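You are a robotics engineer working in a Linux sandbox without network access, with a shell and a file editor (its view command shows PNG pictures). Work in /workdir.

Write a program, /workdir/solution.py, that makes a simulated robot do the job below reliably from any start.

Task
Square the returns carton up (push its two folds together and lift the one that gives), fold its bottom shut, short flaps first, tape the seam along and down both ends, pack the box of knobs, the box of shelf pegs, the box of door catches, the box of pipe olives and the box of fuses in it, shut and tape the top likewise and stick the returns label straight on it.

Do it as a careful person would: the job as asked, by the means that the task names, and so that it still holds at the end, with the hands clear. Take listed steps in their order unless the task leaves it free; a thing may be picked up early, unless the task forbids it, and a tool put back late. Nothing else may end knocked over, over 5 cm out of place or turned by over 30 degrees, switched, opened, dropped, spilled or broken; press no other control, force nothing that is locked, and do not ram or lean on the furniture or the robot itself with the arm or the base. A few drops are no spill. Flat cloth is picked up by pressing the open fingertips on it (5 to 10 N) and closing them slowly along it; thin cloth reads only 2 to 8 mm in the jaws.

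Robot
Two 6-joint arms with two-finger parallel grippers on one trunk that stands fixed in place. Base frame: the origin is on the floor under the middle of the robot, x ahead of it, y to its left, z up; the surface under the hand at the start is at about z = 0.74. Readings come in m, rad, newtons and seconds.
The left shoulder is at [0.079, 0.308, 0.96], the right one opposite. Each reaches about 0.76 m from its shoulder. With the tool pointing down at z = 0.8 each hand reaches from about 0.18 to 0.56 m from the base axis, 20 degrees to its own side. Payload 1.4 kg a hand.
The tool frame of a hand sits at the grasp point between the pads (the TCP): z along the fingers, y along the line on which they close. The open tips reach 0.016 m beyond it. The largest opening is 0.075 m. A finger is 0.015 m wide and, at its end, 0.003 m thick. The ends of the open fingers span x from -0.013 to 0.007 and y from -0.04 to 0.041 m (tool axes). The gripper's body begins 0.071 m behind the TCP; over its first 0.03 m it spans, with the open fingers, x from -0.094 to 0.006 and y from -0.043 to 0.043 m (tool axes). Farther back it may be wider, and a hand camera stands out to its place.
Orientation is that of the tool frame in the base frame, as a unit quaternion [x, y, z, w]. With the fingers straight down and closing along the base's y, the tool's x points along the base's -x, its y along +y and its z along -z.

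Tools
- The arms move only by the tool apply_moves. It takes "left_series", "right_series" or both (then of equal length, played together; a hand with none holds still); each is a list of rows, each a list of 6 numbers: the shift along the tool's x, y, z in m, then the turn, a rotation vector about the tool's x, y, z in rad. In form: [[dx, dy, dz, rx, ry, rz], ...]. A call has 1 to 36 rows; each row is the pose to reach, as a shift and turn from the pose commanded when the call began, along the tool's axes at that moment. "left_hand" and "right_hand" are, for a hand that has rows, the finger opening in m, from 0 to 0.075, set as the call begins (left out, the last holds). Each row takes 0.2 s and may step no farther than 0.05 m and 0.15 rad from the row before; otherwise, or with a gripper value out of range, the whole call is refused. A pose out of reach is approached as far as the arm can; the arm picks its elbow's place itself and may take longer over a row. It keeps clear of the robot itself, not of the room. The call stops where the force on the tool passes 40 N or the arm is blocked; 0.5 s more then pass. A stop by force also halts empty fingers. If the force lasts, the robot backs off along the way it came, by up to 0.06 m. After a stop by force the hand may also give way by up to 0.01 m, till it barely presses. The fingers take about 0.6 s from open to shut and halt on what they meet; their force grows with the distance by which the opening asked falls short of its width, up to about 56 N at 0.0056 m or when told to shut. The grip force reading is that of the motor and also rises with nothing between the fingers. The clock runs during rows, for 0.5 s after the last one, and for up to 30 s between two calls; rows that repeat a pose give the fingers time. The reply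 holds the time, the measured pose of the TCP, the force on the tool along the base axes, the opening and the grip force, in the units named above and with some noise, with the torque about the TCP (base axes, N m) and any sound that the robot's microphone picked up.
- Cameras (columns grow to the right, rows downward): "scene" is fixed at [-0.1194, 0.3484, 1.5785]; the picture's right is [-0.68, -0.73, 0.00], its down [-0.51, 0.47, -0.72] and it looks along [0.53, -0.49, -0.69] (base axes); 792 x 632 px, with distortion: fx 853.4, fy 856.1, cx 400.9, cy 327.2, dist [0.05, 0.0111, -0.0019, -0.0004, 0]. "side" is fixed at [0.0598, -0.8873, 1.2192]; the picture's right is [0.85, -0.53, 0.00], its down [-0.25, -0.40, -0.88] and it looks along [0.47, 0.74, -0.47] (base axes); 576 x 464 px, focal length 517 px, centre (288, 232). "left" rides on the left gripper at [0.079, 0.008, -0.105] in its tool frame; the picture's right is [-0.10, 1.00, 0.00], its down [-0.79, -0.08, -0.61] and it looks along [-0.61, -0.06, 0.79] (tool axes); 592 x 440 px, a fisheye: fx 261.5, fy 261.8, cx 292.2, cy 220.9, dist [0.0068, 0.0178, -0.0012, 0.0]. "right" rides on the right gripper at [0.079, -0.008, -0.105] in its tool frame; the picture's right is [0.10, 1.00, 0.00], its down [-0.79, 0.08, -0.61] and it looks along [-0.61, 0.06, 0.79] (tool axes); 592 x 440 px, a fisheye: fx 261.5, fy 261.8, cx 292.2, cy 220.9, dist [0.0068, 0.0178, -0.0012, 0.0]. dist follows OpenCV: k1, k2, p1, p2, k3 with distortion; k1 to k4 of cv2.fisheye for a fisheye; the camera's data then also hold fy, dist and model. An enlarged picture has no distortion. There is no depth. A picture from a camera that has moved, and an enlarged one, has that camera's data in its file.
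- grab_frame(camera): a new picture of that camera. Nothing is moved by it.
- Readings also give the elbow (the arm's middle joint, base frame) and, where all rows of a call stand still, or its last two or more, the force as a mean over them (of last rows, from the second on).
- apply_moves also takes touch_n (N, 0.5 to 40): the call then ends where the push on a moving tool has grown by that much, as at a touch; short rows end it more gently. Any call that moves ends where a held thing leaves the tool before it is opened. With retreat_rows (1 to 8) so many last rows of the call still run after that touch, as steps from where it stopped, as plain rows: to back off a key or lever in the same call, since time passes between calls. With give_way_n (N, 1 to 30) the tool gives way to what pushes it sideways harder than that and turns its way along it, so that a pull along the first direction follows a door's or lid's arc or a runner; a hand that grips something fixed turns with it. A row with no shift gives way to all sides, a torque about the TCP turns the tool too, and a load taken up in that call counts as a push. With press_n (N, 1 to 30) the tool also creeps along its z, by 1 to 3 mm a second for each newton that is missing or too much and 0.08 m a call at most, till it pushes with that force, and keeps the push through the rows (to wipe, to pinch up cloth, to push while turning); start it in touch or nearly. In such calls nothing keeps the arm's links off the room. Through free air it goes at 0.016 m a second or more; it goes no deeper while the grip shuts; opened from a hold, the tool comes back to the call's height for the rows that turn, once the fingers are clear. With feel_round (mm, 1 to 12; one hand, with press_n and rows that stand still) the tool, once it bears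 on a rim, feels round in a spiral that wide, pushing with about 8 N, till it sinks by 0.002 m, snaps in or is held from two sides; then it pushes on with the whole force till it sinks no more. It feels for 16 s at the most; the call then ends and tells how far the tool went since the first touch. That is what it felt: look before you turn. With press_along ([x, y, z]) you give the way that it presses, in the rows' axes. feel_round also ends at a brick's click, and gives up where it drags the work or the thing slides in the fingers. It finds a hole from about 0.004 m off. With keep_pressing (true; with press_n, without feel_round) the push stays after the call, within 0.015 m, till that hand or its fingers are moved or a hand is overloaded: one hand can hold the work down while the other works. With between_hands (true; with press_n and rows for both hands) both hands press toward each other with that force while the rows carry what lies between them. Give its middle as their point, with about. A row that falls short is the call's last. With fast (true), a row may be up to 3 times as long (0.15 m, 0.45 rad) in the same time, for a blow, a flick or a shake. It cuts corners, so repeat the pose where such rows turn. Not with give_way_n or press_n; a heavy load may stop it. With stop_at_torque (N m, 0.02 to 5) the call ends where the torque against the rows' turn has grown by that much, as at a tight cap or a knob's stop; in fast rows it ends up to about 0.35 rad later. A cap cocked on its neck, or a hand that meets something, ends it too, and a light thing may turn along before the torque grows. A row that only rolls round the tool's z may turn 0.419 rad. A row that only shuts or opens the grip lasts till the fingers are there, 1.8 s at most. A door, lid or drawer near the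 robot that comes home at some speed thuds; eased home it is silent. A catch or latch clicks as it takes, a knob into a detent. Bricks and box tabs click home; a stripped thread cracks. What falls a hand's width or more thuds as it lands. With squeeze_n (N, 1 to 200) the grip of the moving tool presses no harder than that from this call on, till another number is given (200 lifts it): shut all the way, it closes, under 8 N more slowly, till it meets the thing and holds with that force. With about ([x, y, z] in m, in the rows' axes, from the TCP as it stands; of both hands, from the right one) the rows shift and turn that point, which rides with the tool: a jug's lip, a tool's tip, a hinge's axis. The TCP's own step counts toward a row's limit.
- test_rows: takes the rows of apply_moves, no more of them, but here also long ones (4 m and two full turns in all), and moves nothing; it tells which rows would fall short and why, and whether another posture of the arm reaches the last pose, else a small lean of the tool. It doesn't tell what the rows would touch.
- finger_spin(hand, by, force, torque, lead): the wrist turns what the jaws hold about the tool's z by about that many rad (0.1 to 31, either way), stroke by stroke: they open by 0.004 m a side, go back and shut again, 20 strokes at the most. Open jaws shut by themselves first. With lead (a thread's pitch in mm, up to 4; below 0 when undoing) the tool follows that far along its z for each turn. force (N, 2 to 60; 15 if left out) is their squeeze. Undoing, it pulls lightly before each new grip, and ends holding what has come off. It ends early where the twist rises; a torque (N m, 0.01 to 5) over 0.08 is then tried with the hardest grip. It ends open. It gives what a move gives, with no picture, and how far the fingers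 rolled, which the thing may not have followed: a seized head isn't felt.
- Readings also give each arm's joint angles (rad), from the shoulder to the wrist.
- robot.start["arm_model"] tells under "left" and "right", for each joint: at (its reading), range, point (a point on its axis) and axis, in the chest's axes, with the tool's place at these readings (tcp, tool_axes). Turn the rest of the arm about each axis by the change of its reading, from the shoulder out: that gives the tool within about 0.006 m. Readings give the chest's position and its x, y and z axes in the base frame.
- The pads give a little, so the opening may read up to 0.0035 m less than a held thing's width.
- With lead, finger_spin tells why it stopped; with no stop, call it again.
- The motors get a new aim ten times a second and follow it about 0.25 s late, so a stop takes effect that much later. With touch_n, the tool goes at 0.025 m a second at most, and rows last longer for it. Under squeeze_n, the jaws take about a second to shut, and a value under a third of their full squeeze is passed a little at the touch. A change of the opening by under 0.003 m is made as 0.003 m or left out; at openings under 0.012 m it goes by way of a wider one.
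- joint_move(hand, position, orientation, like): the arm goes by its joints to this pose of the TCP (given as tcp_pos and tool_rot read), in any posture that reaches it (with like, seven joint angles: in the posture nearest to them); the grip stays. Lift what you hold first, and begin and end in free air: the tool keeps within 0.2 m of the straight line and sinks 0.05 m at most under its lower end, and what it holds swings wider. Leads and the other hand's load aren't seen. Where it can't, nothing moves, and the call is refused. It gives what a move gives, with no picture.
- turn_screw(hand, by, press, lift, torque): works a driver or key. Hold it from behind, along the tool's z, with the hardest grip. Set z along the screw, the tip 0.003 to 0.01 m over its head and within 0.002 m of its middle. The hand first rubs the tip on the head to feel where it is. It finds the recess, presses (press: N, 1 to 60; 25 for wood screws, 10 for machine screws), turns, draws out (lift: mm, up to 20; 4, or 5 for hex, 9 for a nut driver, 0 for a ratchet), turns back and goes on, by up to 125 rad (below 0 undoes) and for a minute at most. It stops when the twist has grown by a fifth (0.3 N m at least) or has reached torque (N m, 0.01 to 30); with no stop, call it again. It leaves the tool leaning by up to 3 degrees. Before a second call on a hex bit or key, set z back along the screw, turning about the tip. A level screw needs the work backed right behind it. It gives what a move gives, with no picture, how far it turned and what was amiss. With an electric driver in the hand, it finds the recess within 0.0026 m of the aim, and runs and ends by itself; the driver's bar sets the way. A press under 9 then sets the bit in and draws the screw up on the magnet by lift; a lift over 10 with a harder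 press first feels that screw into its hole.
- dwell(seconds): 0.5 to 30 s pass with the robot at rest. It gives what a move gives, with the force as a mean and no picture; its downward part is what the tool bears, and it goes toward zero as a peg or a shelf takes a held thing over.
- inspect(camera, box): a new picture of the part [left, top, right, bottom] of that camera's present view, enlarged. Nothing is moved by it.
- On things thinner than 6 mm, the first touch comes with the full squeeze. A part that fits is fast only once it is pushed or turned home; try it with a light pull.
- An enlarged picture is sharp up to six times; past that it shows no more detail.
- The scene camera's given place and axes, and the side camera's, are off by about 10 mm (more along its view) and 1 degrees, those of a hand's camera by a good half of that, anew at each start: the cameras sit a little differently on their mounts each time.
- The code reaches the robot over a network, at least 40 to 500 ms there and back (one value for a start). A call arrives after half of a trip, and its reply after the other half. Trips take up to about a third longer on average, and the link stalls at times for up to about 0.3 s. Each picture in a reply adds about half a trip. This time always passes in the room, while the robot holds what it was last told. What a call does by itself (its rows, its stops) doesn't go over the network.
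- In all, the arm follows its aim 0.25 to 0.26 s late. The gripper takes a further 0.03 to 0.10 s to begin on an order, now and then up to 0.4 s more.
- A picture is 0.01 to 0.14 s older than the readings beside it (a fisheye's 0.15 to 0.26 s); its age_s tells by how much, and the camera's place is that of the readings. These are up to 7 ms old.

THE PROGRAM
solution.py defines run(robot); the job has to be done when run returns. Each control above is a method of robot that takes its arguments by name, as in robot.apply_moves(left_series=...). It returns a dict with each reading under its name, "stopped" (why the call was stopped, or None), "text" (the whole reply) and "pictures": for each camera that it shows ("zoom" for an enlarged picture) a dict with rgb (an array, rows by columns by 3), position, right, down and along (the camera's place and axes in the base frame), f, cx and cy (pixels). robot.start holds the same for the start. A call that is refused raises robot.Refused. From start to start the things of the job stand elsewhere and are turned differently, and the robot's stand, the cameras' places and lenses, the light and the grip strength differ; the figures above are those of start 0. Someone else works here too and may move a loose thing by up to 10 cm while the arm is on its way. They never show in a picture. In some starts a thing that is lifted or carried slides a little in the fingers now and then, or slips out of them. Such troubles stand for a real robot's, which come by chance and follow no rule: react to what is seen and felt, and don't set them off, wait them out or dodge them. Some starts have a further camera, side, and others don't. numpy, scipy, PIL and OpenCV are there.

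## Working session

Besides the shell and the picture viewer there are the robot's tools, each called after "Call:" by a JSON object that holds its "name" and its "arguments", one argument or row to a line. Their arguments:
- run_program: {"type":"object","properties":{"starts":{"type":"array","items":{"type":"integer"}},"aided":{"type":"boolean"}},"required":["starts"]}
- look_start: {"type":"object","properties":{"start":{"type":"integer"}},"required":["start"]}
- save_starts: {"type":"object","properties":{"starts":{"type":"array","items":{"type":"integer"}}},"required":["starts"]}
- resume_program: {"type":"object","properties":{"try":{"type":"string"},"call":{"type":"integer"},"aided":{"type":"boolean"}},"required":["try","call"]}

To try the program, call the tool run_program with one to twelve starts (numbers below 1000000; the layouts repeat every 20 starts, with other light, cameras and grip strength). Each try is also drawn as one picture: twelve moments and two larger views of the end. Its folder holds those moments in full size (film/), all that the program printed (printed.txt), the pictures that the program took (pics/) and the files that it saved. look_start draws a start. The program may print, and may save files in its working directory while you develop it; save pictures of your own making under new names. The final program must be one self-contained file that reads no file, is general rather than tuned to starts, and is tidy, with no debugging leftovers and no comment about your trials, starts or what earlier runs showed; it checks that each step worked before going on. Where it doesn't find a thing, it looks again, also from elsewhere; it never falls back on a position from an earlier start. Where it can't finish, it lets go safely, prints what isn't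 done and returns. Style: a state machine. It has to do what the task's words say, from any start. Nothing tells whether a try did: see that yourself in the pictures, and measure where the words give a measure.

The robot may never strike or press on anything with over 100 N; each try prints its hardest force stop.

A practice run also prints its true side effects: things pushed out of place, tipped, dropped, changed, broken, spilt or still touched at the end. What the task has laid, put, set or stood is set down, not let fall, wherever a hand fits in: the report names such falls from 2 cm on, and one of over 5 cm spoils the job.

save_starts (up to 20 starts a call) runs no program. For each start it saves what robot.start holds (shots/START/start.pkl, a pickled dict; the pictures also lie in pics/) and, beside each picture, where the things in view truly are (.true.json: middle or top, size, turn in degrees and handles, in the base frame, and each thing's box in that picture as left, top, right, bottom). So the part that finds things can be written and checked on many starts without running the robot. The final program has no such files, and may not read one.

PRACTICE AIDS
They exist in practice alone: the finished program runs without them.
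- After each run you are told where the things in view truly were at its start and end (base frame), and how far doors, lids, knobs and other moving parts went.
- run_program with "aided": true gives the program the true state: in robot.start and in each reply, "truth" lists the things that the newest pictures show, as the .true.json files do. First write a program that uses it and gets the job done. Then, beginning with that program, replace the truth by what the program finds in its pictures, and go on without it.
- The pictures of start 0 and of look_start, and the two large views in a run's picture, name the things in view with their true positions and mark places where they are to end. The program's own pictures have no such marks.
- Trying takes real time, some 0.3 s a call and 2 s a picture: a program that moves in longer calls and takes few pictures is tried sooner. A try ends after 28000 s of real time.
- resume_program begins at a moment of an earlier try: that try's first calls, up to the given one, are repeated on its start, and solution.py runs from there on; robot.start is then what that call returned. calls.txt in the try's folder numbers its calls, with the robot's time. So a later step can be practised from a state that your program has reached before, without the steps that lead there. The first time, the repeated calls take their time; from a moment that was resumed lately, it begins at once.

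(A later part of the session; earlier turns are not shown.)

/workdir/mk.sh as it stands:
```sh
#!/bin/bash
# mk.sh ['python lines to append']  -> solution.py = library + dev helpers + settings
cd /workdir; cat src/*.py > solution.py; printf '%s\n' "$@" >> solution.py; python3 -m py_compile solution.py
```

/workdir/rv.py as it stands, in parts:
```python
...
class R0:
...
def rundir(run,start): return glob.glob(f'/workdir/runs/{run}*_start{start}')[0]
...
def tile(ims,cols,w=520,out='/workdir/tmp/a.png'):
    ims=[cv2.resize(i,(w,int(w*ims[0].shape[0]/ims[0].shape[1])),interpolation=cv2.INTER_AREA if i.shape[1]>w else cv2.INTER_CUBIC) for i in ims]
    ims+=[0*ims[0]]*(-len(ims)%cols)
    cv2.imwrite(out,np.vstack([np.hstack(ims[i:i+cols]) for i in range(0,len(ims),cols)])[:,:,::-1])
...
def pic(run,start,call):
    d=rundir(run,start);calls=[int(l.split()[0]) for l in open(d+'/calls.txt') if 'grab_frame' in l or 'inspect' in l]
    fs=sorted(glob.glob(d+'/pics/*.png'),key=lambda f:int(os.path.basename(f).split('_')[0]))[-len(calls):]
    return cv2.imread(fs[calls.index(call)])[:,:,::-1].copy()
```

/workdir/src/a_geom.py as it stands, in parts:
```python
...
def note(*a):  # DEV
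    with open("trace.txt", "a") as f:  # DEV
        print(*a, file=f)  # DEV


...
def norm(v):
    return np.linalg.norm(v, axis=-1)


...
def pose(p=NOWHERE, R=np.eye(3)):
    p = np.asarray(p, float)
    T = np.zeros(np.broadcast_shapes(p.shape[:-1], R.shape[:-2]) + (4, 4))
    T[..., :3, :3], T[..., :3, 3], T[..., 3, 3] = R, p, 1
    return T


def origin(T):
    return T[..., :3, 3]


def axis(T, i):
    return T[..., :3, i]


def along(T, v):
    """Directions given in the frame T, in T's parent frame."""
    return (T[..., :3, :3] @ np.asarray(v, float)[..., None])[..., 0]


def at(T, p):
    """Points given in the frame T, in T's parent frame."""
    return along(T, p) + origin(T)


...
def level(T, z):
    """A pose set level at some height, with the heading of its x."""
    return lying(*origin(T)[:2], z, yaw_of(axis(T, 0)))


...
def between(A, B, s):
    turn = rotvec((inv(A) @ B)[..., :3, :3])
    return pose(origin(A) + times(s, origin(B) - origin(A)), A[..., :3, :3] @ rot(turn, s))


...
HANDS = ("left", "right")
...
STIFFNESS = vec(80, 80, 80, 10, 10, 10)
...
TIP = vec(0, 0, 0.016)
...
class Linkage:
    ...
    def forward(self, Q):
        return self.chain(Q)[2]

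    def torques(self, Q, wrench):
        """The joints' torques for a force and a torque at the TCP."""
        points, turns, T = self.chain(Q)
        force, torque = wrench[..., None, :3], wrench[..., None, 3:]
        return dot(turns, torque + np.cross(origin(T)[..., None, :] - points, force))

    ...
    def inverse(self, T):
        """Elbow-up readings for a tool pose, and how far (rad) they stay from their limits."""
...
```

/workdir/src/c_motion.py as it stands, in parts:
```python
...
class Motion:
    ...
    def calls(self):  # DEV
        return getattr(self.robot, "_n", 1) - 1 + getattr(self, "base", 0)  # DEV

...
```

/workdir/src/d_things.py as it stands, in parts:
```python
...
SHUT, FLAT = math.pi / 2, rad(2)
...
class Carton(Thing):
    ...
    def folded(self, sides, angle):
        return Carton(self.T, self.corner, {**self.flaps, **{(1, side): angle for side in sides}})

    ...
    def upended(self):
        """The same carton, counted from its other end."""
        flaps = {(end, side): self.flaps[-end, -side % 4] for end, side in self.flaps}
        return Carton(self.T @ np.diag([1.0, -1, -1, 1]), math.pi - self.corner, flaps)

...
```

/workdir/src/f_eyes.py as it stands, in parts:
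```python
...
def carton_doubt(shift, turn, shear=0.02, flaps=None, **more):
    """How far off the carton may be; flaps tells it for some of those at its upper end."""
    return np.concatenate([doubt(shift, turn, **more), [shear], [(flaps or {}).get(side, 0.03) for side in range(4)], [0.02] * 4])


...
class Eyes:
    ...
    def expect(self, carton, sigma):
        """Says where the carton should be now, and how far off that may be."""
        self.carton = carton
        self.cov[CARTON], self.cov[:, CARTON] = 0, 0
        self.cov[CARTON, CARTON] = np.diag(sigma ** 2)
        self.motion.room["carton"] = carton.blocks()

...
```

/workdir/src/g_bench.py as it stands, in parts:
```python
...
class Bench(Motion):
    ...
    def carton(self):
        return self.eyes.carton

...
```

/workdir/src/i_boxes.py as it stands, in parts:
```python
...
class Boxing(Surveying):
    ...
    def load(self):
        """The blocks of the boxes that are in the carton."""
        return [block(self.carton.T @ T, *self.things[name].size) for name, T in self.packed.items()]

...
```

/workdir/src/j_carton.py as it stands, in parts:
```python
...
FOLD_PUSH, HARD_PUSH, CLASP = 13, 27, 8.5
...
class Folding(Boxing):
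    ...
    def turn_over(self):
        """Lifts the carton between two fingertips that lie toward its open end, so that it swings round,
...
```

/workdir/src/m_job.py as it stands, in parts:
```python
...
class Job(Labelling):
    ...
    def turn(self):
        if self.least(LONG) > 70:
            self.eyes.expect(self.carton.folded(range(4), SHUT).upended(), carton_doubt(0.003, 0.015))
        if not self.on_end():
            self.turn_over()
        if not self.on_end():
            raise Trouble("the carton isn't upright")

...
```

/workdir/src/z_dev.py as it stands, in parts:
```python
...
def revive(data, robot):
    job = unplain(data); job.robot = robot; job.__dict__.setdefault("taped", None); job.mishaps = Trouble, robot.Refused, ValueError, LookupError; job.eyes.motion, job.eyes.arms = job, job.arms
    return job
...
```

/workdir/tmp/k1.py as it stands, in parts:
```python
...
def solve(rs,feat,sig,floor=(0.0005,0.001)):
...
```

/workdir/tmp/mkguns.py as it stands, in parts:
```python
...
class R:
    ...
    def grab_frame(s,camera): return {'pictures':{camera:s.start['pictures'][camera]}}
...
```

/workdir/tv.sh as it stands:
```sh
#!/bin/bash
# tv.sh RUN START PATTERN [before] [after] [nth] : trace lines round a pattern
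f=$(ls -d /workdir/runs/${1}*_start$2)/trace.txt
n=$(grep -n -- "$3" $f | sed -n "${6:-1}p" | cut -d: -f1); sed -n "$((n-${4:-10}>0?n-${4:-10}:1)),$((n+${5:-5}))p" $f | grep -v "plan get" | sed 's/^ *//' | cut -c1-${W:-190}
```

View /workdir/runs/068_start254/film.png

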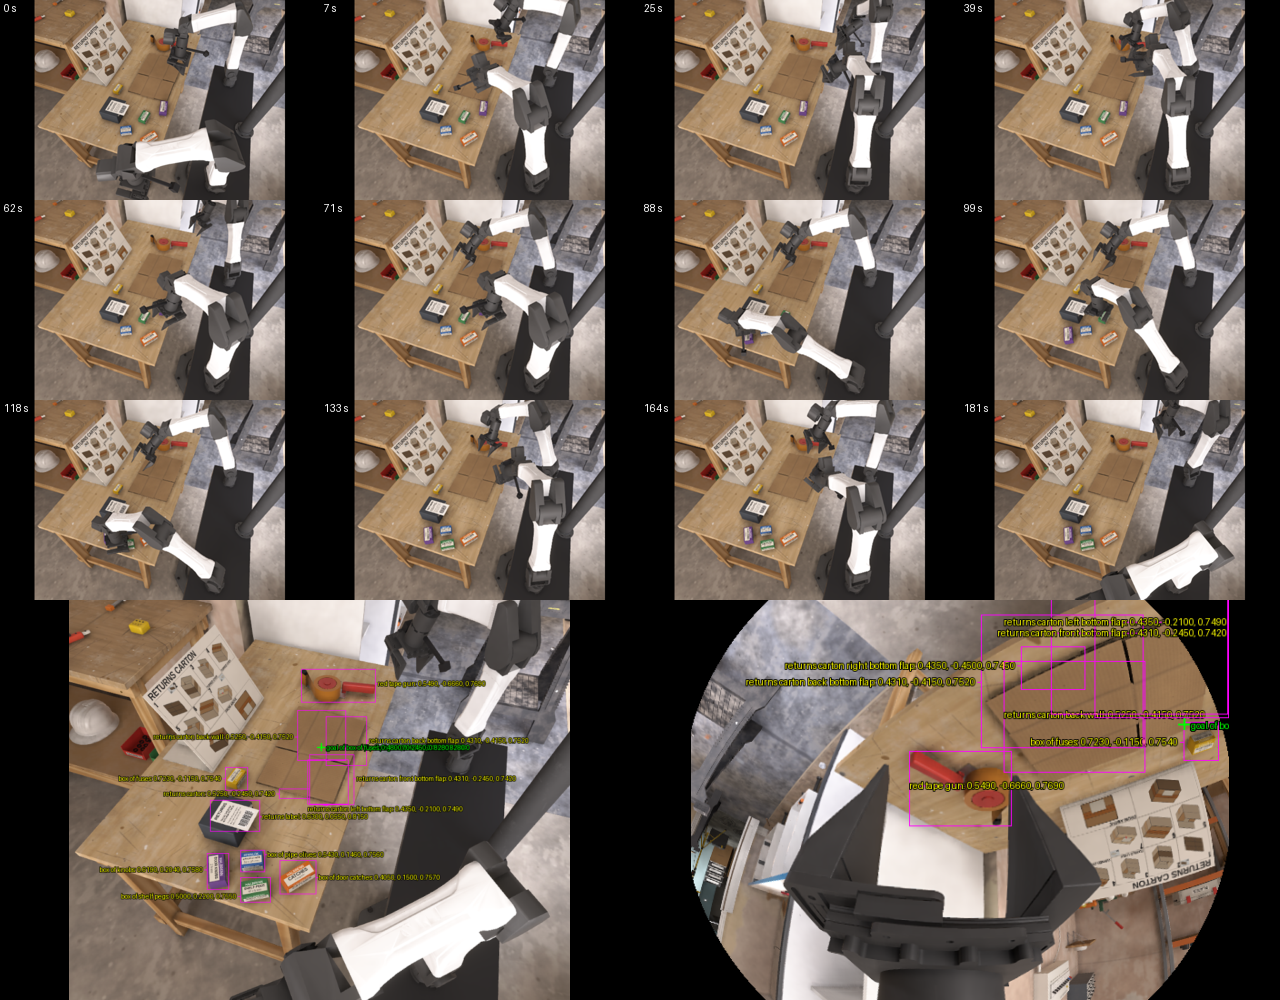

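```bash
cd /workdir && S='s/share \([0-9.]*\).* p \[\(.*\)\] wall.*yaw \(.*\) up/\1 [\2] yaw \3/'; W=230 ./tv.sh 068 226 "=== TURN" 1 42 | sed "$S"; ls runs/068_start226/see | tail -30 | tr '\n' ' '
```

```text
tape 9999999999
=== TURN call 410 t=508.0 real 1394
clasp left 0.013 0.7 [ 0.66 -0.66 -0.34]
clasp right 0.01 0.7 [ 0.24  0.91 -0.34]
plan turn the carton over: 0.0096 (1 of 1)
[412] t=512.1 l p=[310,-19,840] e=[1,2,-4] a=1 F=[1,0,1] w=0 r p=[526,-269,843] e=[0,-1,-1] a=0 F=[-3,2,1] w=0
see watch [415] sc+le+ri 0.95 [ 0.443 -0.126  0.877] yaw -46.7 -1.00 corner 91 flaps [0, 3, -1, 2] TRUE [0.381, -0.184, 0.876] yaw -47.0 tilt 90 rw=89 lw=89 rbf=98
[416] t=513.7 l p=[323,-36,845] e=[0,-1,2] a=1 F=[-2,1,2] w=0 r p=[510,-254,837] e=[-2,-1,-5] a=0 F=[3,-2,-3] w=0
[417] t=514.7 l p=[324,-35,842] e=[0,0,-1] a=0 F=[-1,0,0] w=0 r p=[511,-252,842] e=[-1,2,-1] a=1 F=[0,0,-1] w=0
[418] t=515.7 l p=[329,-40,839] e=[-2,2,-3] a=1 F=[-2,2,1] w=0 r p=[506,-246,843] e=[1,0,0] a=0 F=[2,-2,-1] w=0
[419] t=517.5 l p=[329,-38,837] e=[-1,4,-6] a=1 F=[-7,7,0] w=0 r p=[506,-246,843] e=[1,0,1] a=0 F=[9,-7,-1] w=0
clasp misses [[1.9, 1.8, -5.9], [0.5, 0.5, 0.9]]
[420] t=518.9 l p=[324,-33,837] e=[-1,4,-5] a=1 F=[0,-1,-1] w=0 r p=[512,-250,847] e=[2,1,4] a=1 F=[1,-1,-1] w=0
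[421] t=519.7 l p=[324,-35,843] e=[-2,3,0] a=1 F=[0,2,-3] w=0 r p=[509,-249,842] e=[-1,1,0] a=0 F=[0,0,0] w=0
[422] t=520.5 l p=[328,-40,846] e=[-3,2,4] a=1 F=[-1,2,2] w=0 r p=[506,-246,841] e=[1,0,-1] a=0 F=[1,-2,-1] w=0
[423] t=522.3 l p=[328,-39,843] e=[-2,4,0] a=1 F=[-7,9,-1] w=0 r p=[506,-246,842] e=[0,0,0] a=0 F=[8,-7,-1] w=0
clasp misses [[1.0, 0.9, 0.2], [0.3, 0.3, -0.2]]
[424] t=526.3 l p=[374,-26,953] e=[8,-18,37] a=7 F=[-1,1,-1] w=0 r p=[529,-185,917] e=[-12,27,2] a=5 F=[3,-1,-2] w=0
[426] t=529.9 l p=[303,-130,961] e=[8,-20,50] a=10 F=[0,2,-1] w=0 r p=[437,-308,910] e=[-15,20,-1] a=6 F=[0,1,1] w=0
[428] t=535.2 l p=[405,-61,891] e=[12,-28,57] a=11 F=[-1,0,0] w=0 r p=[533,-224,834] e=[-17,28,1] a=6 F=[1,-1,-1] w=0
[429] t=537.2 l p=[374,-13,839] e=[-1,-4,6] a=1 F=[0,-2,-2] w=0 r p=[570,-274,843] e=[1,1,9] a=2 F=[1,0,0] w=0
[431] t=542.3 l p=[401,22,889] e=[0,0,0] a=0 F=[-1,0,-1] w=0 r p=[439,-222,1030] e=[0,0,0] a=0 F=[2,0,1] w=0
[433] t=544.9 l p=[399,46,948] e=[-1,0,-2] a=0 F=[1,0,-2] w=0 r p=[383,-239,1028] e=[-1,-1,-1] a=0 F=[1,0,1] w=0
see watch [436] sc+le+ri 0.27 [ 0.477 -0.135  0.793] yaw -48.1 1.00 corner 91 flaps [0, 2, -1, 7] TRUE [0.547, -0.021, 0.919] yaw -81.0 tilt 153 lw=89 lbf=90 fbf=9
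see seek [437] sc+le+ri 0.34 [ 0.449 -0.037  0.832] yaw -81.1 -0.00 corner 92 flaps [-2, 3, 11, 10] TRUE [0.547, -0.021, 0.919] yaw -81.0 tilt 153 lw=89 lbf=90 fbf
see unfold [437] sc+le+ri 0.36 [ 0.449 -0.037  0.834] yaw -80.9 -0.00 corner 91 flaps [-1, 3, 112, 11] TRUE [0.547, -0.021, 0.919] yaw -81.0 tilt 153 lw=89 lbf=90 
!!! TROUBLE TURN the carton isn't seen
[438] t=571.4 l p=[399,46,950] e=[0,0,2] a=0 F=[1,-1,2] w=0 r p=[382,-239,1027] e=[-1,0,-1] a=0 F=[2,0,2] w=0
[439] t=572.5 l p=[399,46,949] e=[0,0,2] a=0 F=[2,0,0] w=0
[440] t=573.8 l p=[390,70,1000] e=[0,1,-3] a=0 F=[1,0,-1] w=0
=== TURN call 440 t=573.8 real 1578
[442] t=575.7 l p=[389,163,990] e=[0,-2,0] a=0 F=[2,0,0] w=0 r p=[368,-176,1038] e=[-1,-2,-2] a=1 F=[-2,-2,-2] w=0
see watch [445] sc+le+ri 0.42 [ 0.44  -0.032  0.837] yaw -82.4 -0.00 corner 88 flaps [6, 12, 112, 17] TRUE [0.52, -0.025, 0.923] yaw -83.0 tilt 163 lw=89 lbf=90 rw
see seek [446] sc+le+ri 0.42 [ 0.44  -0.032  0.837] yaw -82.4 -0.00 corner 88 flaps [6, 12, 112, 17] TRUE [0.52, -0.025, 0.923] yaw -83.0 tilt 163 lw=89 lbf=90 rw=
see unfold [446] sc+le+ri 0.38 [ 0.439 -0.031  0.839] yaw -82.0 -0.00 corner 88 flaps [7, 104, 20, 16] TRUE [0.52, -0.025, 0.923] yaw -83.0 tilt 163 lw=89 lbf=90 r
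!!! TROUBLE TURN the carton isn't seen
[447] t=599.2 l p=[387,162,988] e=[-2,-1,-1] a=0 F=[2,0,0] w=0 r p=[369,-175,1039] e=[1,1,1] a=0 F=[0,-1,0] w=0
[448] t=600.4 l p=[387,162,989] e=[-2,-1,-1] a=0 F=[2,0,0] w=0
=== TURN call 448 t=600.4 real 1648
[450] t=603.8 l p=[251,160,1029] e=[0,-1,1] a=1 F=[1,1,2] w=0 r p=[317,-218,1089] e=[0,0,0] a=0 F=[0,0,1] w=0
see watch [453] sc+le+ri 0.47 [ 0.435 -0.03   0.838] yaw -82.3 -0.00 corner 88 flaps [-1, -1, 112, 14] TRUE [0.52, -0.025, 0.923] yaw -83.0 tilt 163 lw=89 rw=89 lb
see seek [454] sc+le+ri 0.47 [ 0.435 -0.03   0.838] yaw -82.3 -0.00 corner 88 flaps [-1, -1, 112, 14] TRUE [0.52, -0.025, 0.923] yaw -83.0 tilt 163 lw=89 rw=89 lbf
see unfold [454] sc+le+ri 0.48 [ 0.435 -0.032  0.841] yaw -82.8 -0.00 corner 87 flaps [-17, 43, 112, 15] TRUE [0.52, -0.025, 0.923] yaw -83.0 tilt 163 lw=89 rw=89 
!!! TROUBLE TURN the carton isn't seen
0436_122_watch.jpg 0436_122_watch.pkl 0437_124_seek.jpg 0437_124_seek.pkl 0437_126_unfold.jpg 0437_126_unfold.pkl 0445_128_watch.jpg 0445_128_watch.pkl 0446_130_seek.jpg 0446_130_seek.pkl 0446_132_unfold.jpg 0446_132_unfold.pkl 0453_134_watch.jpg 0453_134_watch.pkl 0454_136_seek.jpg 0454_136_seek.pkl 0454_138_unfold.jpg 0454_138_unfold.pkl 0461_140_watch.jpg 0461_140_watch.pkl 0462_142_seek.jpg 0462_142_seek.pkl 0462_144_unfold.jpg 0462_144_unfold.pkl 0469_146_watch.jpg 0469_146_watch.pkl 0470_148_seek.jpg 0470_148_seek.pkl 0470_150_unfold.jpg 0470_150_unfold.pkl 
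```

```bash
cd /workdir && cat > tmp/t1.py <<'EOF'
from rv import *
d=rundir('068',226)
ims=[pic('068',226,413)]+[cv2.imread(f)[:,:,::-1] for f in sorted(glob.glob(d+'/see/*hang.jpg'))]+[pic('068',226,434),pic('068',226,443),pic('068',226,451)]
tile(ims,3,520)
EOF
./py tmp/t1.py; for r in runs/06[58]_start*; do s=${r##*start}; echo "${r:5} $(grep -A28 -m1 '=== TURN' $r/trace.txt | grep -E 'clasp (left|right)' | tail -2| awk '{printf "%s %s %s%s%s%s ", $3,$4,$5,$6,$7,$8}') $(grep -A28 -m1 '=== TURN' $r/trace.txt | grep -A1 'clasp misses' | tail -1 | sed 's/.*l p=\[[^]]*\] \(e=[^ ]* a=[0-9]*\).* \(F=[^ ]*\) w=0 r p=\[[^]]*\] \(e=[^ ]* a=[0-9]*\).* \(F=[^ ]*\) w=.*/\1 \2 | \3 \4/')"; done
```

```text
065_start181 0.024 0.7 [0.66-0.66-0.34] 0.008 0.7 [0.240.91-0.34]  e=[-7,-2,6] a=1 F=[-7,6,-2] | e=[2,-3,-6] a=1 F=[6,-6,-3]
065_start187 0.015 0.7 [0.47-0.81-0.34] 0.014 0.7 [0.240.91-0.34]  e=[-5,0,3] a=1 F=[-6,7,-2] | e=[1,-3,-1] a=0 F=[7,-7,-1]
065_start189 0.012 0.7 [0.47-0.81-0.34] 0.013 0.7 [0.220.84-0.5  e=[-7,-1,4] a=1 F=[-6,6,-3] | e=[3,-2,-2] a=0 F=[6,-6,-1]
065_start193 0.014 0.7 [0.47-0.81-0.34] 0.01 0.7 [0.0.77-0.64]  e=[-1,-2,-1] a=1 F=[-8,7,-2] | e=[2,-3,1] a=1 F=[7,-7,0]
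065_start195 0.014 0.7 [0.47-0.81-0.34] 0.013 0.7 [0.240.91-0.34]  e=[-4,0,-5] a=1 F=[-7,5,-1] | e=[0,-1,0] a=1 F=[5,-7,-2]
065_start197 0.014 0.7 [0.24-0.91-0.34] 0.015 0.7 [0.240.91-0.34]  e=[-2,3,-1] a=1 F=[-5,6,-2] | e=[0,-3,-2] a=1 F=[4,-7,-2]
065_start200 0.012 0.7 [0.47-0.81-0.34] 0.012 0.7 [0.220.84-0.5  e=[-7,-2,4] a=1 F=[-6,6,-2] | e=[2,-2,0] a=0 F=[6,-6,-1]
065_start202 0.013 0.7 [0.66-0.66-0.34] 0.015 0.7 [0.220.84-0.5  e=[10,-19,37] a=8 F=[0,-1,-1] | e=[-15,23,0] a=6 F=[2,-1,-1]
065_start206 0.013 0.7 [0.66-0.66-0.34] 0.014 0.7 [0.240.91-0.34]  e=[-4,-3,8] a=1 F=[-4,2,-3] | e=[0,2,-1] a=1 F=[3,-3,0]
065_start212 0.013 0.7 [0.66-0.66-0.34] 0.014 0.7 [0.240.91-0.34]  e=[7,-14,33] a=6 F=[0,0,0] | e=[-7,20,0] a=3 F=[0,0,0]
065_start216 0.018 0.7 [0.47-0.81-0.34] 0.014 0.7 [0.220.84-0.5  e=[-5,0,3] a=1 F=[-6,7,-3] | e=[1,-1,-1] a=1 F=[5,-7,-2]
065_start219 0.013 0.7 [0.24-0.91-0.34] 0.012 0.7 [0.220.84-0.5  e=[-4,2,-5] a=2 F=[-7,7,-3] | e=[1,-1,2] a=1 F=[5,-6,-1]
068_start223 0.013 0.7 [0.47-0.81-0.34] 0.012 0.7 [0.240.91-0.34]  e=[-4,-1,4] a=1 F=[-6,6,-2] | e=[2,-1,1] a=1 F=[4,-5,-1]
068_start224 0.014 0.7 [0.24-0.91-0.34] 0.016 0.7 [0.240.91-0.34]  e=[-3,3,0] a=1 F=[-5,6,-2] | e=[2,-5,-1] a=1 F=[5,-8,-1]
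068_start226 0.013 0.7 [0.66-0.66-0.34] 0.01 0.7 [0.240.91-0.34]  e=[8,-18,37] a=7 F=[-1,1,-1] | e=[-12,27,2] a=5 F=[3,-1,-2]
068_start228  
068_start231 0.013 0.7 [0.47-0.81-0.34] 0.014 0.7 [0.240.91-0.34]  e=[-8,-5,9] a=2 F=[-6,7,-1] | e=[4,-2,0] a=1 F=[9,-7,-2]
068_start233 0.014 0.7 [0.25-0.95-0.17] 0.016 0.7 [0.240.91-0.34]  e=[2,2,-5] a=1 F=[-7,7,-1] | e=[1,-4,0] a=1 F=[6,-7,0]
068_start237 0.014 0.7 [0.25-0.95-0.17] 0.014 0.7 [0.240.91-0.34]  e=[-3,2,-11] a=2 F=[-7,6,-2] | e=[2,-3,6] a=1 F=[6,-7,-1]
068_start238 0.013 0.7 [0.66-0.66-0.34] 0.016 0.7 [0.240.91-0.34]  e=[-5,-2,9] a=1 F=[-6,6,-2] | e=[1,-4,-2] a=1 F=[6,-8,-2]
068_start245 0.014 0.7 [0.47-0.81-0.34] 0.016 0.7 [0.240.91-0.34]  e=[-4,-1,7] a=1 F=[-6,7,-1] | e=[1,-3,-3] a=1 F=[6,-8,-2]
068_start247 0.014 0.7 [0.47-0.81-0.34] 0.014 0.7 [0.240.91-0.34]  e=[-7,-4,7] a=2 F=[-6,6,-2] | e=[2,-2,-2] a=1 F=[6,-5,-2]
068_start250 0.013 0.7 [0.47-0.81-0.34] 0.015 0.7 [0.220.84-0.5      [384] t=464.1 l p=[351,-17,921] e=[-6,1,5] a=1 F=[-7,8,-2] w=1 r p=[508,-244,918] e=[2,-2,0] a=0 F=[7,-8,-2] w=0
068_start254  
```

View /workdir/tmp/a.png

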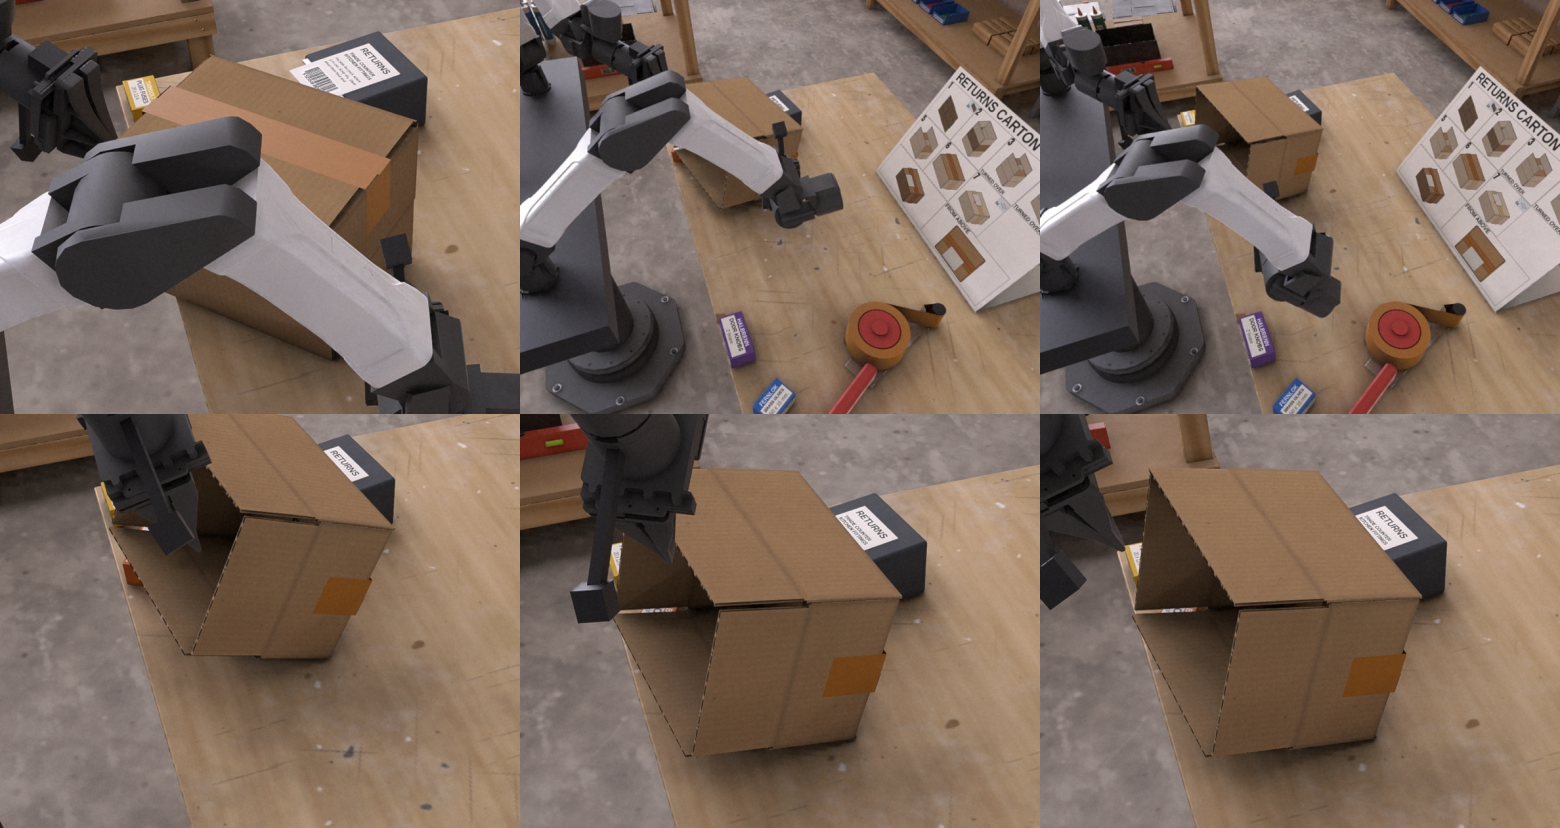

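```bash
cd /workdir && sed -n 1,117p src/c_motion.py; grep -n "STIFF\|CARTON_WEIGHT" src/*.py | head; grep -n "def jacobian" -A14 src/a_geom.py; grep -n "def step" -A8 src/a_geom.py
```

```text
# ----------------------------------------------------------------------------
# Moving the arms.
# ----------------------------------------------------------------------------
ROW_TIME, ROW_SHIFT, ROW_TURN, ROWS = 0.2, 0.049, 0.148, 36
SIDE = {"left": 1, "right": -1}
PARKED = {hand: pose((0.27, 0.5 * side, 1.0), aimed(0.75 * side, 0.35)) for hand, side in SIDE.items()}


class Slipped(Trouble):
    """A held thing has left the fingers."""


class Blocked(Trouble):
    """An arm can't follow its command."""


class Crowded(Trouble):
    """The robot would stop a move, since it takes an arm too near itself or the other one."""


class Path:
    """Poses for a tool, and how it is to push in each: with a force at a point of the tool, and a twist."""

    def __init__(self, poses, force=NOWHERE, point=TIP, twist=NOWHERE):
        self.poses = np.reshape(poses, (-1, 4, 4))
        force = np.broadcast_to(force, (len(self.poses), 3))
        self.wrench = np.hstack([force, twist + np.cross(along(self.poses, point), force)])


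class Arm:
    """One arm: where it is, where it is meant to be, and what it holds."""

    def __init__(self, hand, reply):
        self.hand = hand
        self.linkage = AS_READ[hand]
        self.read(reply)
        self.rest()
        self.let_go()

    def read(self, reply):
        R = Rotation.from_quat(reply[self.hand + "_tool_rot"]).as_matrix()
        self.reported = pose(reply[self.hand + "_tcp_pos"], R)
        self.readings = AS_READ[self.hand].inverse(self.reported)[0]
        self.angles = reply[self.hand + "_joint angles"]
        self.width = reply[self.hand + "_gripper_width"]

    def rest(self):
        """Takes the present posture for the one that is commanded."""
        self.meant = self.sent = self.readings
        self.wrench, self.trend, self.trim = np.zeros((3, 6))

    def take(self, weight, middle, balls=NO_BALLS):
        self.weight, self.middle, self.held = weight, middle, balls

    def let_go(self):
        self.take(0.0, NOWHERE)

    @property
    def joints(self):
        """The readings, less what the joints give under the present load."""
        return self.readings - self.linkage.give * (self.sent - self.readings)

    @property
    def now(self):
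        return self.linkage.forward(self.joints)

    @property
    def goal(self):
        return self.linkage.forward(self.meant)

    def balls(self, Q=None, width=None):
        return self.linkage.balls(self.joints if Q is None else Q, self.width if width is None else width, self.held)

    def bearing(self, poses, wrench):
        """The postures for some poses, and those to command so that the soft joints hold them under load."""
        Q = self.linkage.inverse(poses)[0]
        load = np.concatenate(np.broadcast_arrays(Z, np.cross(along(poses, self.middle), Z)), -1) * self.weight
        return Q, Q + self.linkage.torques(Q, wrench + load) * (1 + self.linkage.give) / STIFFNESS

    def strain(self, poses, loaded):
        """How far commanded postures lie ahead of their poses, as a share of what an arm bears for long."""
        distance, angle = gap(self.linkage.forward(loaded), poses)
        return np.maximum(distance / 0.12, angle / 0.42)

    def commands(self, poses, wrench, brief=False):
        """The postures to command for a row of poses, each joint led by as much as friction holds it back."""
        (Q, loaded), trends = self.bearing(poses, wrench), []
        if not brief:
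            loaded = Q + times(1 / np.maximum(self.strain(poses, loaded), 1), loaded - Q)
        for step in np.diff(np.vstack([self.meant, Q]), axis=0):
            self.trend = np.clip(self.trend + step / 0.006, -1, 1)
            trends.append(self.trend)
        self.meant, self.wrench = Q[-1], wrench[-1]
        return np.clip(loaded + FRICTION_LAG * trends + self.trim, JOINT_LOW, JOINT_HIGH)


class Motion:
    """Plans free ways for the two arms, and turns poses in the base frame into rows."""

    def __init__(self, robot):
        self.robot = robot
        self.arms = {hand: Arm(hand, robot.start) for hand in HANDS}
        self.room = dict(FIXTURES)
        self.heard = []

    def read(self, reply):
        for arm in self.arms.values():
            arm.read(reply)
        self.heard += [sound.strip() for sound in str(reply.get("heard") or "").split(",") if sound]
        self.reply = reply  # DEV
        return reply

    def blocks(self, but=()):
        return [b for name, blocks in self.room.items() if name not in but for b in blocks]

src/a_geom.py:195:STIFFNESS = vec(80, 80, 80, 10, 10, 10)
src/a_geom.py:232:        return self.offset + self.give / STIFFNESS * own_weight(Q)
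src/c_motion.py:80:        return Q, Q + self.linkage.torques(Q, wrench + load) * (1 + self.linkage.give) / STIFFNESS
src/d_things.py:125:CARTON_WEIGHT = 1.1
src/j_carton.py:251:        self.arms[hand].take(CARTON_WEIGHT, at(inv(poses(low)[0]), origin(self.tipping(low, low, high))))
266:    def step(self, Q, nudge):
267-        """A small turn of the joints that gives a small shift and turn of the tool, as far as that is cheap."""
268-        weights = vec(1, 1, 1, 0.15, 0.15, 0.15)
269-        J = self.torques(Q, np.diag(weights))
270-        return J.T @ np.linalg.solve(J @ J.T + 0.035 ** 2 * np.eye(6), weights * nudge)
271-
272-    def inverse(self, T):
273-        """Elbow-up readings for a tool pose, and how far (rad) they stay from their limits."""
274-        T = inv(self.base) @ T
```

```bash
cd /workdir && cat > tmp/t1.py <<'EOF'
from rv import *
import rv,scipy.linalg as sl
rv.note=lambda *a:None
def crit(job,Qs):
    arms=[job.arms[h] for h in HANDS]
    def d(q): return norm(at(arms[0].linkage.forward(q[...,:6]),TIP)-at(arms[1].linkage.forward(q[...,6:]),TIP))
    q=np.concatenate(Qs);h=1e-3;E=np.eye(12)*h
    g=(d(q+E)-d(q-E))/(2*h)
    H=(d(q+E[:,None]+E)-d(q+E[:,None]-E)-d(q-E[:,None]+E)+d(q-E[:,None]-E))/(4*h*h)
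    K=np.diag(np.concatenate([STIFFNESS/(1+a.linkage.give) for a in arms]))
    N=sl.null_space(g[None])
    w,v=sl.eigh(N.T@H@N,N.T@K@N);m=N@v[:,-1]
    J=[a.linkage.torques(Q,np.hstack([np.eye(3),np.cross(along(a.linkage.forward(Q),TIP),np.eye(3))])) for a,Q in zip(arms,Qs)]
    return 1/w[-1],J[0]@m[:6],J[1]@m[6:],1/(g@np.linalg.solve(K,g))
for d in sorted(glob.glob('runs/06[58]_start*')):
    f=sorted(glob.glob(d+'/cp_*TURN.pkl'))
    if not f: continue
    job=revive(pickle.load(open(f[0],'rb'))['job'],R0());got={}
    def clasp(fingers,line): got['f']=fingers
    def carry(fingers,lines,*a,**k): got.setdefault('l',[]).append(lines)
    job.clasp=clasp;job.carry=carry;job.hanging=lambda:0;job.unclasp=lambda *a:0
    job.turn()if 0 else (job.eyes.expect(job.carton.folded(range(4), SHUT).upended(), carton_doubt(0.003, 0.015)),job.turn_over())
    o=d[5:]
    for line in (got['l'][0][0],got['l'][0][-1],got['l'][2][0],got['l'][2][-1]):
        P=[got['f'](h,line[None],0,0)[0][0] for h in HANDS]
        c,a,b,k=crit(job,[job.arms[h].linkage.inverse(T)[0] for h,T in zip(HANDS,P)])
        o+=f' | {c:.1f} k{k:.0f}'
    print(o,'L',axis(P[0],2).round(2),axis(P[0],0).round(1),'R',axis(P[1],0).round(1),(10*a).round(1),(10*b).round(1))
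EOF
./py tmp/t1.py
```

```text
065_start181 | 15.3 k133 | 13.7 k134 | 17.3 k160 | 15.3 k128 L [ 0.66 -0.66 -0.34] [-0.2  0.2 -0.9] R [0.1 0.3 0.9] [ 0.4 -0.   0.6] [ 0.1 -0.3 -0.5]
065_start187 | 16.2 k147 | 14.4 k153 | 17.0 k159 | 15.0 k134 L [ 0.47 -0.81 -0.34] [ 0.3  0.5 -0.8] R [0.1 0.3 0.9] [0.4 0.  0.6] [ 0.1 -0.3 -0.4]
065_start189 | 15.1 k133 | 13.9 k138 | 14.6 k148 | 13.9 k122 L [ 0.47 -0.81 -0.34] [ 0.3  0.5 -0.8] R [0.1 0.5 0.9] [ 0.4 -0.   0.6] [ 0.1 -0.3 -0.5]
065_start193 | 14.7 k125 | 13.9 k132 | 13.9 k138 | 13.7 k120 L [ 0.47 -0.81 -0.34] [ 0.3  0.5 -0.8] R [0.5 0.6 0.7] [0.5 0.  0.6] [ 0.  -0.3 -0.4]
065_start195 | 16.4 k150 | 14.6 k156 | 17.2 k163 | 15.3 k137 L [ 0.47 -0.81 -0.34] [ 0.3  0.5 -0.8] R [0.1 0.3 0.9] [ 0.4 -0.   0.5] [ 0.1 -0.3 -0.5]
065_start197 | 15.4 k166 | 14.9 k178 | 14.7 k174 | 15.4 k158 L [ 0.24 -0.91 -0.34] [-0.8 -0.4  0.5] R [0.1 0.3 0.9] [-0.  -0.1  0.6] [ 0.  -0.1 -0.5]
065_start200 | 15.1 k136 | 13.9 k141 | 14.8 k150 | 14.2 k123 L [ 0.47 -0.81 -0.34] [ 0.3  0.5 -0.8] R [0.1 0.5 0.9] [ 0.4 -0.   0.6] [ 0.1 -0.3 -0.5]
065_start202 | 15.7 k136 | 14.3 k142 | 15.4 k149 | 14.5 k123 L [ 0.66 -0.66 -0.34] [-0.2  0.2 -0.9] R [0.1 0.5 0.9] [0.4 0.  0.6] [ 0.1 -0.3 -0.4]
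065_start206 | 16.6 k146 | 14.7 k151 | 17.4 k160 | 15.3 k133 L [ 0.66 -0.66 -0.34] [-0.2  0.2 -0.9] R [0.1 0.3 0.9] [0.4 0.  0.5] [ 0.1 -0.2 -0.4]
065_start212 | 16.3 k146 | 14.5 k151 | 16.7 k156 | 14.7 k132 L [ 0.66 -0.66 -0.34] [-0.2  0.2 -0.9] R [0.1 0.3 0.9] [0.5 0.1 0.5] [ 0.1 -0.2 -0.4]
065_start216 | 16.0 k136 | 14.9 k143 | 15.4 k147 | 15.4 k125 L [ 0.47 -0.81 -0.34] [-0.2  0.3 -0.9] R [0.1 0.5 0.9] [ 0.4 -0.1  0.6] [ 0.1 -0.3 -0.5]
065_start219 | 15.1 k148 | 15.1 k156 | 14.0 k161 | 15.3 k142 L [ 0.24 -0.91 -0.34] [-0.8 -0.4  0.5] R [0.1 0.5 0.9] [ 0.  -0.1  0.6] [ 0.  -0.2 -0.5]
068_start223 | 16.2 k147 | 14.6 k152 | 17.0 k160 | 14.9 k135 L [ 0.47 -0.81 -0.34] [ 0.3  0.5 -0.8] R [0.1 0.3 0.9] [0.4 0.  0.6] [ 0.1 -0.3 -0.5]
068_start224 | 16.0 k145 | 15.4 k157 | 15.5 k150 | 16.1 k138 L [ 0.24 -0.91 -0.34] [-0.9 -0.1 -0.5] R [0.1 0.3 0.9] [-0.1 -0.2  0.5] [ 0.1 -0.1 -0.5]
068_start226 | 16.3 k142 | 14.6 k144 | 17.3 k158 | 15.2 k131 L [ 0.66 -0.66 -0.34] [-0.2  0.2 -0.9] R [0.1 0.3 0.9] [0.4 0.1 0.5] [ 0.1 -0.2 -0.4]
068_start231 | 16.3 k147 | 14.7 k152 | 17.1 k160 | 15.2 k134 L [ 0.47 -0.81 -0.34] [ 0.3  0.5 -0.8] R [0.1 0.3 0.9] [ 0.4 -0.   0.6] [ 0.1 -0.3 -0.5]
068_start233 | 15.4 k164 | 15.1 k173 | 14.8 k170 | 15.9 k155 L [ 0.25 -0.95 -0.17] [-0.9 -0.1 -0.5] R [0.1 0.3 0.9] [ 0.  -0.1  0.6] [ 0.  -0.1 -0.5]
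068_start237 | 15.8 k160 | 15.4 k168 | 15.2 k170 | 16.1 k153 L [ 0.25 -0.95 -0.17] [-0.9 -0.1 -0.5] R [0.1 0.3 0.9] [ 0.  -0.1  0.6] [ 0.  -0.1 -0.5]
068_start238 | 16.0 k143 | 14.2 k147 | 16.9 k157 | 14.9 k131 L [ 0.66 -0.66 -0.34] [-0.2  0.2 -0.9] R [0.1 0.3 0.9] [0.5 0.1 0.5] [ 0.1 -0.2 -0.4]
068_start245 | 16.8 k150 | 14.9 k158 | 17.4 k160 | 15.3 k137 L [ 0.47 -0.81 -0.34] [ 0.3  0.5 -0.8] R [0.1 0.3 0.9] [0.4 0.  0.5] [ 0.1 -0.2 -0.4]
068_start247 | 16.4 k148 | 14.6 k155 | 17.0 k159 | 15.0 k134 L [ 0.47 -0.81 -0.34] [ 0.3  0.5 -0.8] R [0.1 0.3 0.9] [0.4 0.  0.5] [ 0.1 -0.3 -0.5]
068_start250 | 15.2 k136 | 13.9 k141 | 14.8 k149 | 14.2 k123 L [ 0.47 -0.81 -0.34] [ 0.3  0.5 -0.8] R [0.1 0.5 0.9] [ 0.4 -0.   0.6] [ 0.1 -0.3 -0.5]
```

```bash
cd /workdir && cat > tmp/x_turn.py <<'EOF'
RESUME="068"
def EXPERIMENT(job):
    carry=job.carry;n=[0]
    def look():
        r=job.robot.grab_frame(camera="left");T={t["name"] if "name" in t else "":t for t in r["truth"]} if isinstance(r["truth"],list) else r["truth"]
        os.makedirs("see",exist_ok=True);cv2.imwrite(f"see/{job.calls():04d}_step.jpg",r["pictures"]["left"]["rgb"][:,:,::-1])
        note("   T",{k.replace("returns carton",""):(t.get("centre"),t.get("yaw"),t.get("tilt")) for k,t in T.items() if k in("returns carton","returns carton left wall","returns carton right wall")},[at(a.now,TIP).round(4).tolist() for a in job.arms.values()])
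    def slow(fingers,lines,force=CLASP,off=0.0,speed=0.05,hold=0):
        if hold==4:
            look();prev=job.carton.T@pose((0,0.024,0.04));prev=level(prev,origin(prev)[2])
            for T in lines:
                for s in (0.33,0.66,1):
                    carry(fingers,between(prev,T,s),force,off,speed);look()
                prev=T
            raise SystemExit
        carry(fingers,lines,force,off,speed,hold)
    job.carry=slow;job.turn()
EOF
grep -n "truth" src/f_eyes.py | head -4; ./mk.sh "$(cat tmp/x_turn.py)"; grep -E "^(409|410|411) " runs/068_start226/calls.txt | cut -c1-100
```

```text
71:        self.truth = {t["name"]: t for t in reply.get("truth", [])}  # DEV
409 508.0 s apply_moves
410 508.1 s grab_frame
411 508.6 s test_rows
```

Call:
{"name": "resume_program", "arguments": {
  "try": "068_start226",
  "call": 410,
  "aided": true
}}

```text
start 226: the program crashed; ended at 513 s after 5 calls; force stops 0; side effects: none; picture: runs/069_start226/film.png
truly, at the start (base frame, m): returns carton middle [0.461, -0.215, 0.742], turned -65.0 degrees; box of knobs middle [0.468, 0.015, 0.758], turned 83.0 degrees; returns carton inside top [0.421, -0.234, 0.828], turned -65.0 degrees; box of shelf pegs middle [0.454, 0.145, 0.755], turned 133.0 degrees; box of door catches middle [0.374, 0.012, 0.757], turned -123.0 degrees; box of pipe olives middle [0.744, -0.113, 0.756], turned 114.0 degrees; box of fuses middle [0.617, -0.077, 0.754], turned -147.0 degrees; returns label middle [0.597, 0.097, 0.815], turned -79.0 degrees; returns carton left bottom flap middle [0.365, -0.221, 0.749], turned to 0.0 degrees (shut 90.0, open 0.0); returns carton front bottom flap middle [0.376, -0.255, 0.742], turned to 0.0 degrees (shut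 90.0, open 0.0); returns carton left wall middle [0.446, -0.183, 0.749], turned to 2.0 degrees (shut 90.0, open 0.0); returns carton back bottom flap middle [0.449, -0.408, 0.752], turned to 0.0 degrees (shut 90.0, open 0.0); returns carton right bottom flap middle [0.468, -0.438, 0.745], turned to -0.0 degrees (shut 90.0, open 0.0); returns carton left top flap middle [0.527, -0.144, 0.749], turned to 0.0 degrees (shut 90.0, open 0.0); returns carton back wall middle [0.534, -0.368, 0.752], turned to 178.0 degrees (shut 90.0, open 0.0); returns carton front top flap middle [0.546, -0.174, 0.742], turned to 0.0 degrees (shut 90.0, open 0.0)
truly, at the end (base frame, m): returns carton middle [0.381, -0.184, 0.876], turned -47.0 degrees; box of knobs middle [0.355, -0.477, 0.758], turned -90.0 degrees; returns carton inside top [0.444, -0.125, 0.921], turned -47.0 degrees; box of shelf pegs middle [0.454, 0.145, 0.755], turned 133.0 degrees; box of door catches middle [0.376, 0.084, 0.757], turned -120.0 degrees; box of pipe olives middle [0.383, -0.605, 0.756], turned 30.0 degrees; box of fuses middle [0.36, 0.204, 0.754], turned -90.0 degrees; returns label middle [0.597, 0.097, 0.815], turned -79.0 degrees; returns carton left wall middle [0.361, -0.037, 0.876], turned to 89.2 degrees (shut 90.0, open 0.0); returns carton right wall middle [0.528, -0.214, 0.876], turned to 89.2 degrees (shut 90.0, open 0.0); returns carton left top flap middle [0.361, -0.037, 0.787], turned to -0.0 degrees (shut 90.0, open 0.0); returns carton right top flap middle [0.528, -0.215, 0.787], turned to 0.0 degrees (shut 90.0, open 0.0); returns carton right bottom flap middle [0.499, -0.183, 0.917], turned to 98.0 degrees (shut 90.0, open 0.0); returns carton left bottom flap middle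 [0.39, -0.069, 0.922], turned to 91.4 degrees (shut 90.0, open 0.0); returns carton front top flap middle [0.381, -0.184, 0.783], turned to 1.7 degrees (shut 90.0, open 0.0); returns carton front bottom flap middle [0.412, -0.155, 0.927], turned to 90.3 degrees (shut 90.0, open 0.0)
truly, parts that move: returns carton left bottom flap turns from 90 (shut) to 0 (open) degrees: 0 at the start, -0.4 to 143.5 on the way, 91.4 at the end; returns carton front bottom flap turns from 90 (shut) to 0 (open) degrees: 0 at the start, -3.3 to 90.3 on the way, 90.3 at the end; returns carton left wall turns from 90 (shut) to 0 (open) degrees: 2 at the start, 2 to 135 on the way, 89.2 at the end; returns carton back bottom flap turns from 90 (shut) to 0 (open) degrees: 0 at the start, -3.1 to 90.4 on the way, 90.4 at the end; returns carton right bottom flap turns from 90 (shut) to 0 (open) degrees: -0 at the start, -0.9 to 161.8 on the way, 98 at the end; returns carton left top flap turns from 90 (shut) to 0 (open) degrees: 0 at the start, 0 to 0 on the way, -0 at the end; returns carton back wall turns from 90 (shut) to 0 (open) degrees: 178 at the start, 45 to 178 on the way, 90.8 at the end; returns carton front top flap turns from 90 (shut) to 0 (open) degrees: 0 at the start, 0 to 1.7 on the way, 1.7 at the end
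Traceback (most recent call last):
  File "solution.py", line 3446, in run
    try: (EXPERIMENT or Job.run)(job)
         ~~~~~~~~~~~~~~~~~~~~~~~^^^^^
  File "solution.py", line 3466, in EXPERIMENT
    job.carry=slow;job.turn()
                   ~~~~~~~~^^
  File "solution.py", line 3313, in turn
    self.turn_over()
    ~~~~~~~~~~~~~~^^
  File "solution.py", line 2729, in turn_over
    self.clasp(fingers, pivot)
    ~~~~~~~~~~^^^^^^^^^^^^^^^^
  File "solution.py", line 2673, in clasp
    self.confirm_carton()
    ~~~~~~~~~~~~~~~~~~~^^
  File "solution.py", line 1706, in confirm_carton
    self.watch(hands)
    ~~~~~~~~~~^^^^^^^
  File "solution.py", line 1650, in watch
    self.show("watch", views, fit)  # DEV
    ~~~~~~~~~^^^^^^^^^^^^^^^^^^^^^
  File "solution.py", line 3417, in show
    pickle.dump({"job": plain(self), "views": plain(views), "fit": plain(t), "images": [cv2.imencode(".jpg", v.rgb, [cv2.IMWRITE_JPEG_QUALITY, 97, cv2.IMWRITE_JPEG_SAMPLING_FACTOR, cv2.IMWRITE_JPEG_SAMPLING_FACTOR_444])[1] for v in views]}, f)
    ~~~~~~~~~~~^^^^^^^^^^^^^^^^^^^^^^^^^^^^^^^^^^^^^^^^^^^^^^^^^^^^^^^^^^^^^^^^^^^^^^^^^^^^^^^^^^^^^^^^^^^^^^^^^^^^^^^^^^^^^^^^^^^^^^^^^^^^^^^^^^^^^^^^^^^^^^^^^^^^^^^^^^^^^^^^^^^^^^^^^^^^^^^^^^^^^^^^^^^^^^^^^^^^^^^^^^^^^^^^^^^^^^^^^^^^^^^^^^^^
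AttributeError: Can't get local object 'EXPERIMENT.<locals>.slow'
```

```bash
cd /workdir && sed -i 's/    job.carry=slow;job.turn()/    Job.carry=lambda s,*a,**k:slow(*a,**k);job.turn()/' tmp/x_turn.py && ./mk.sh "$(cat tmp/x_turn.py)"
```

```text
(no output)
```

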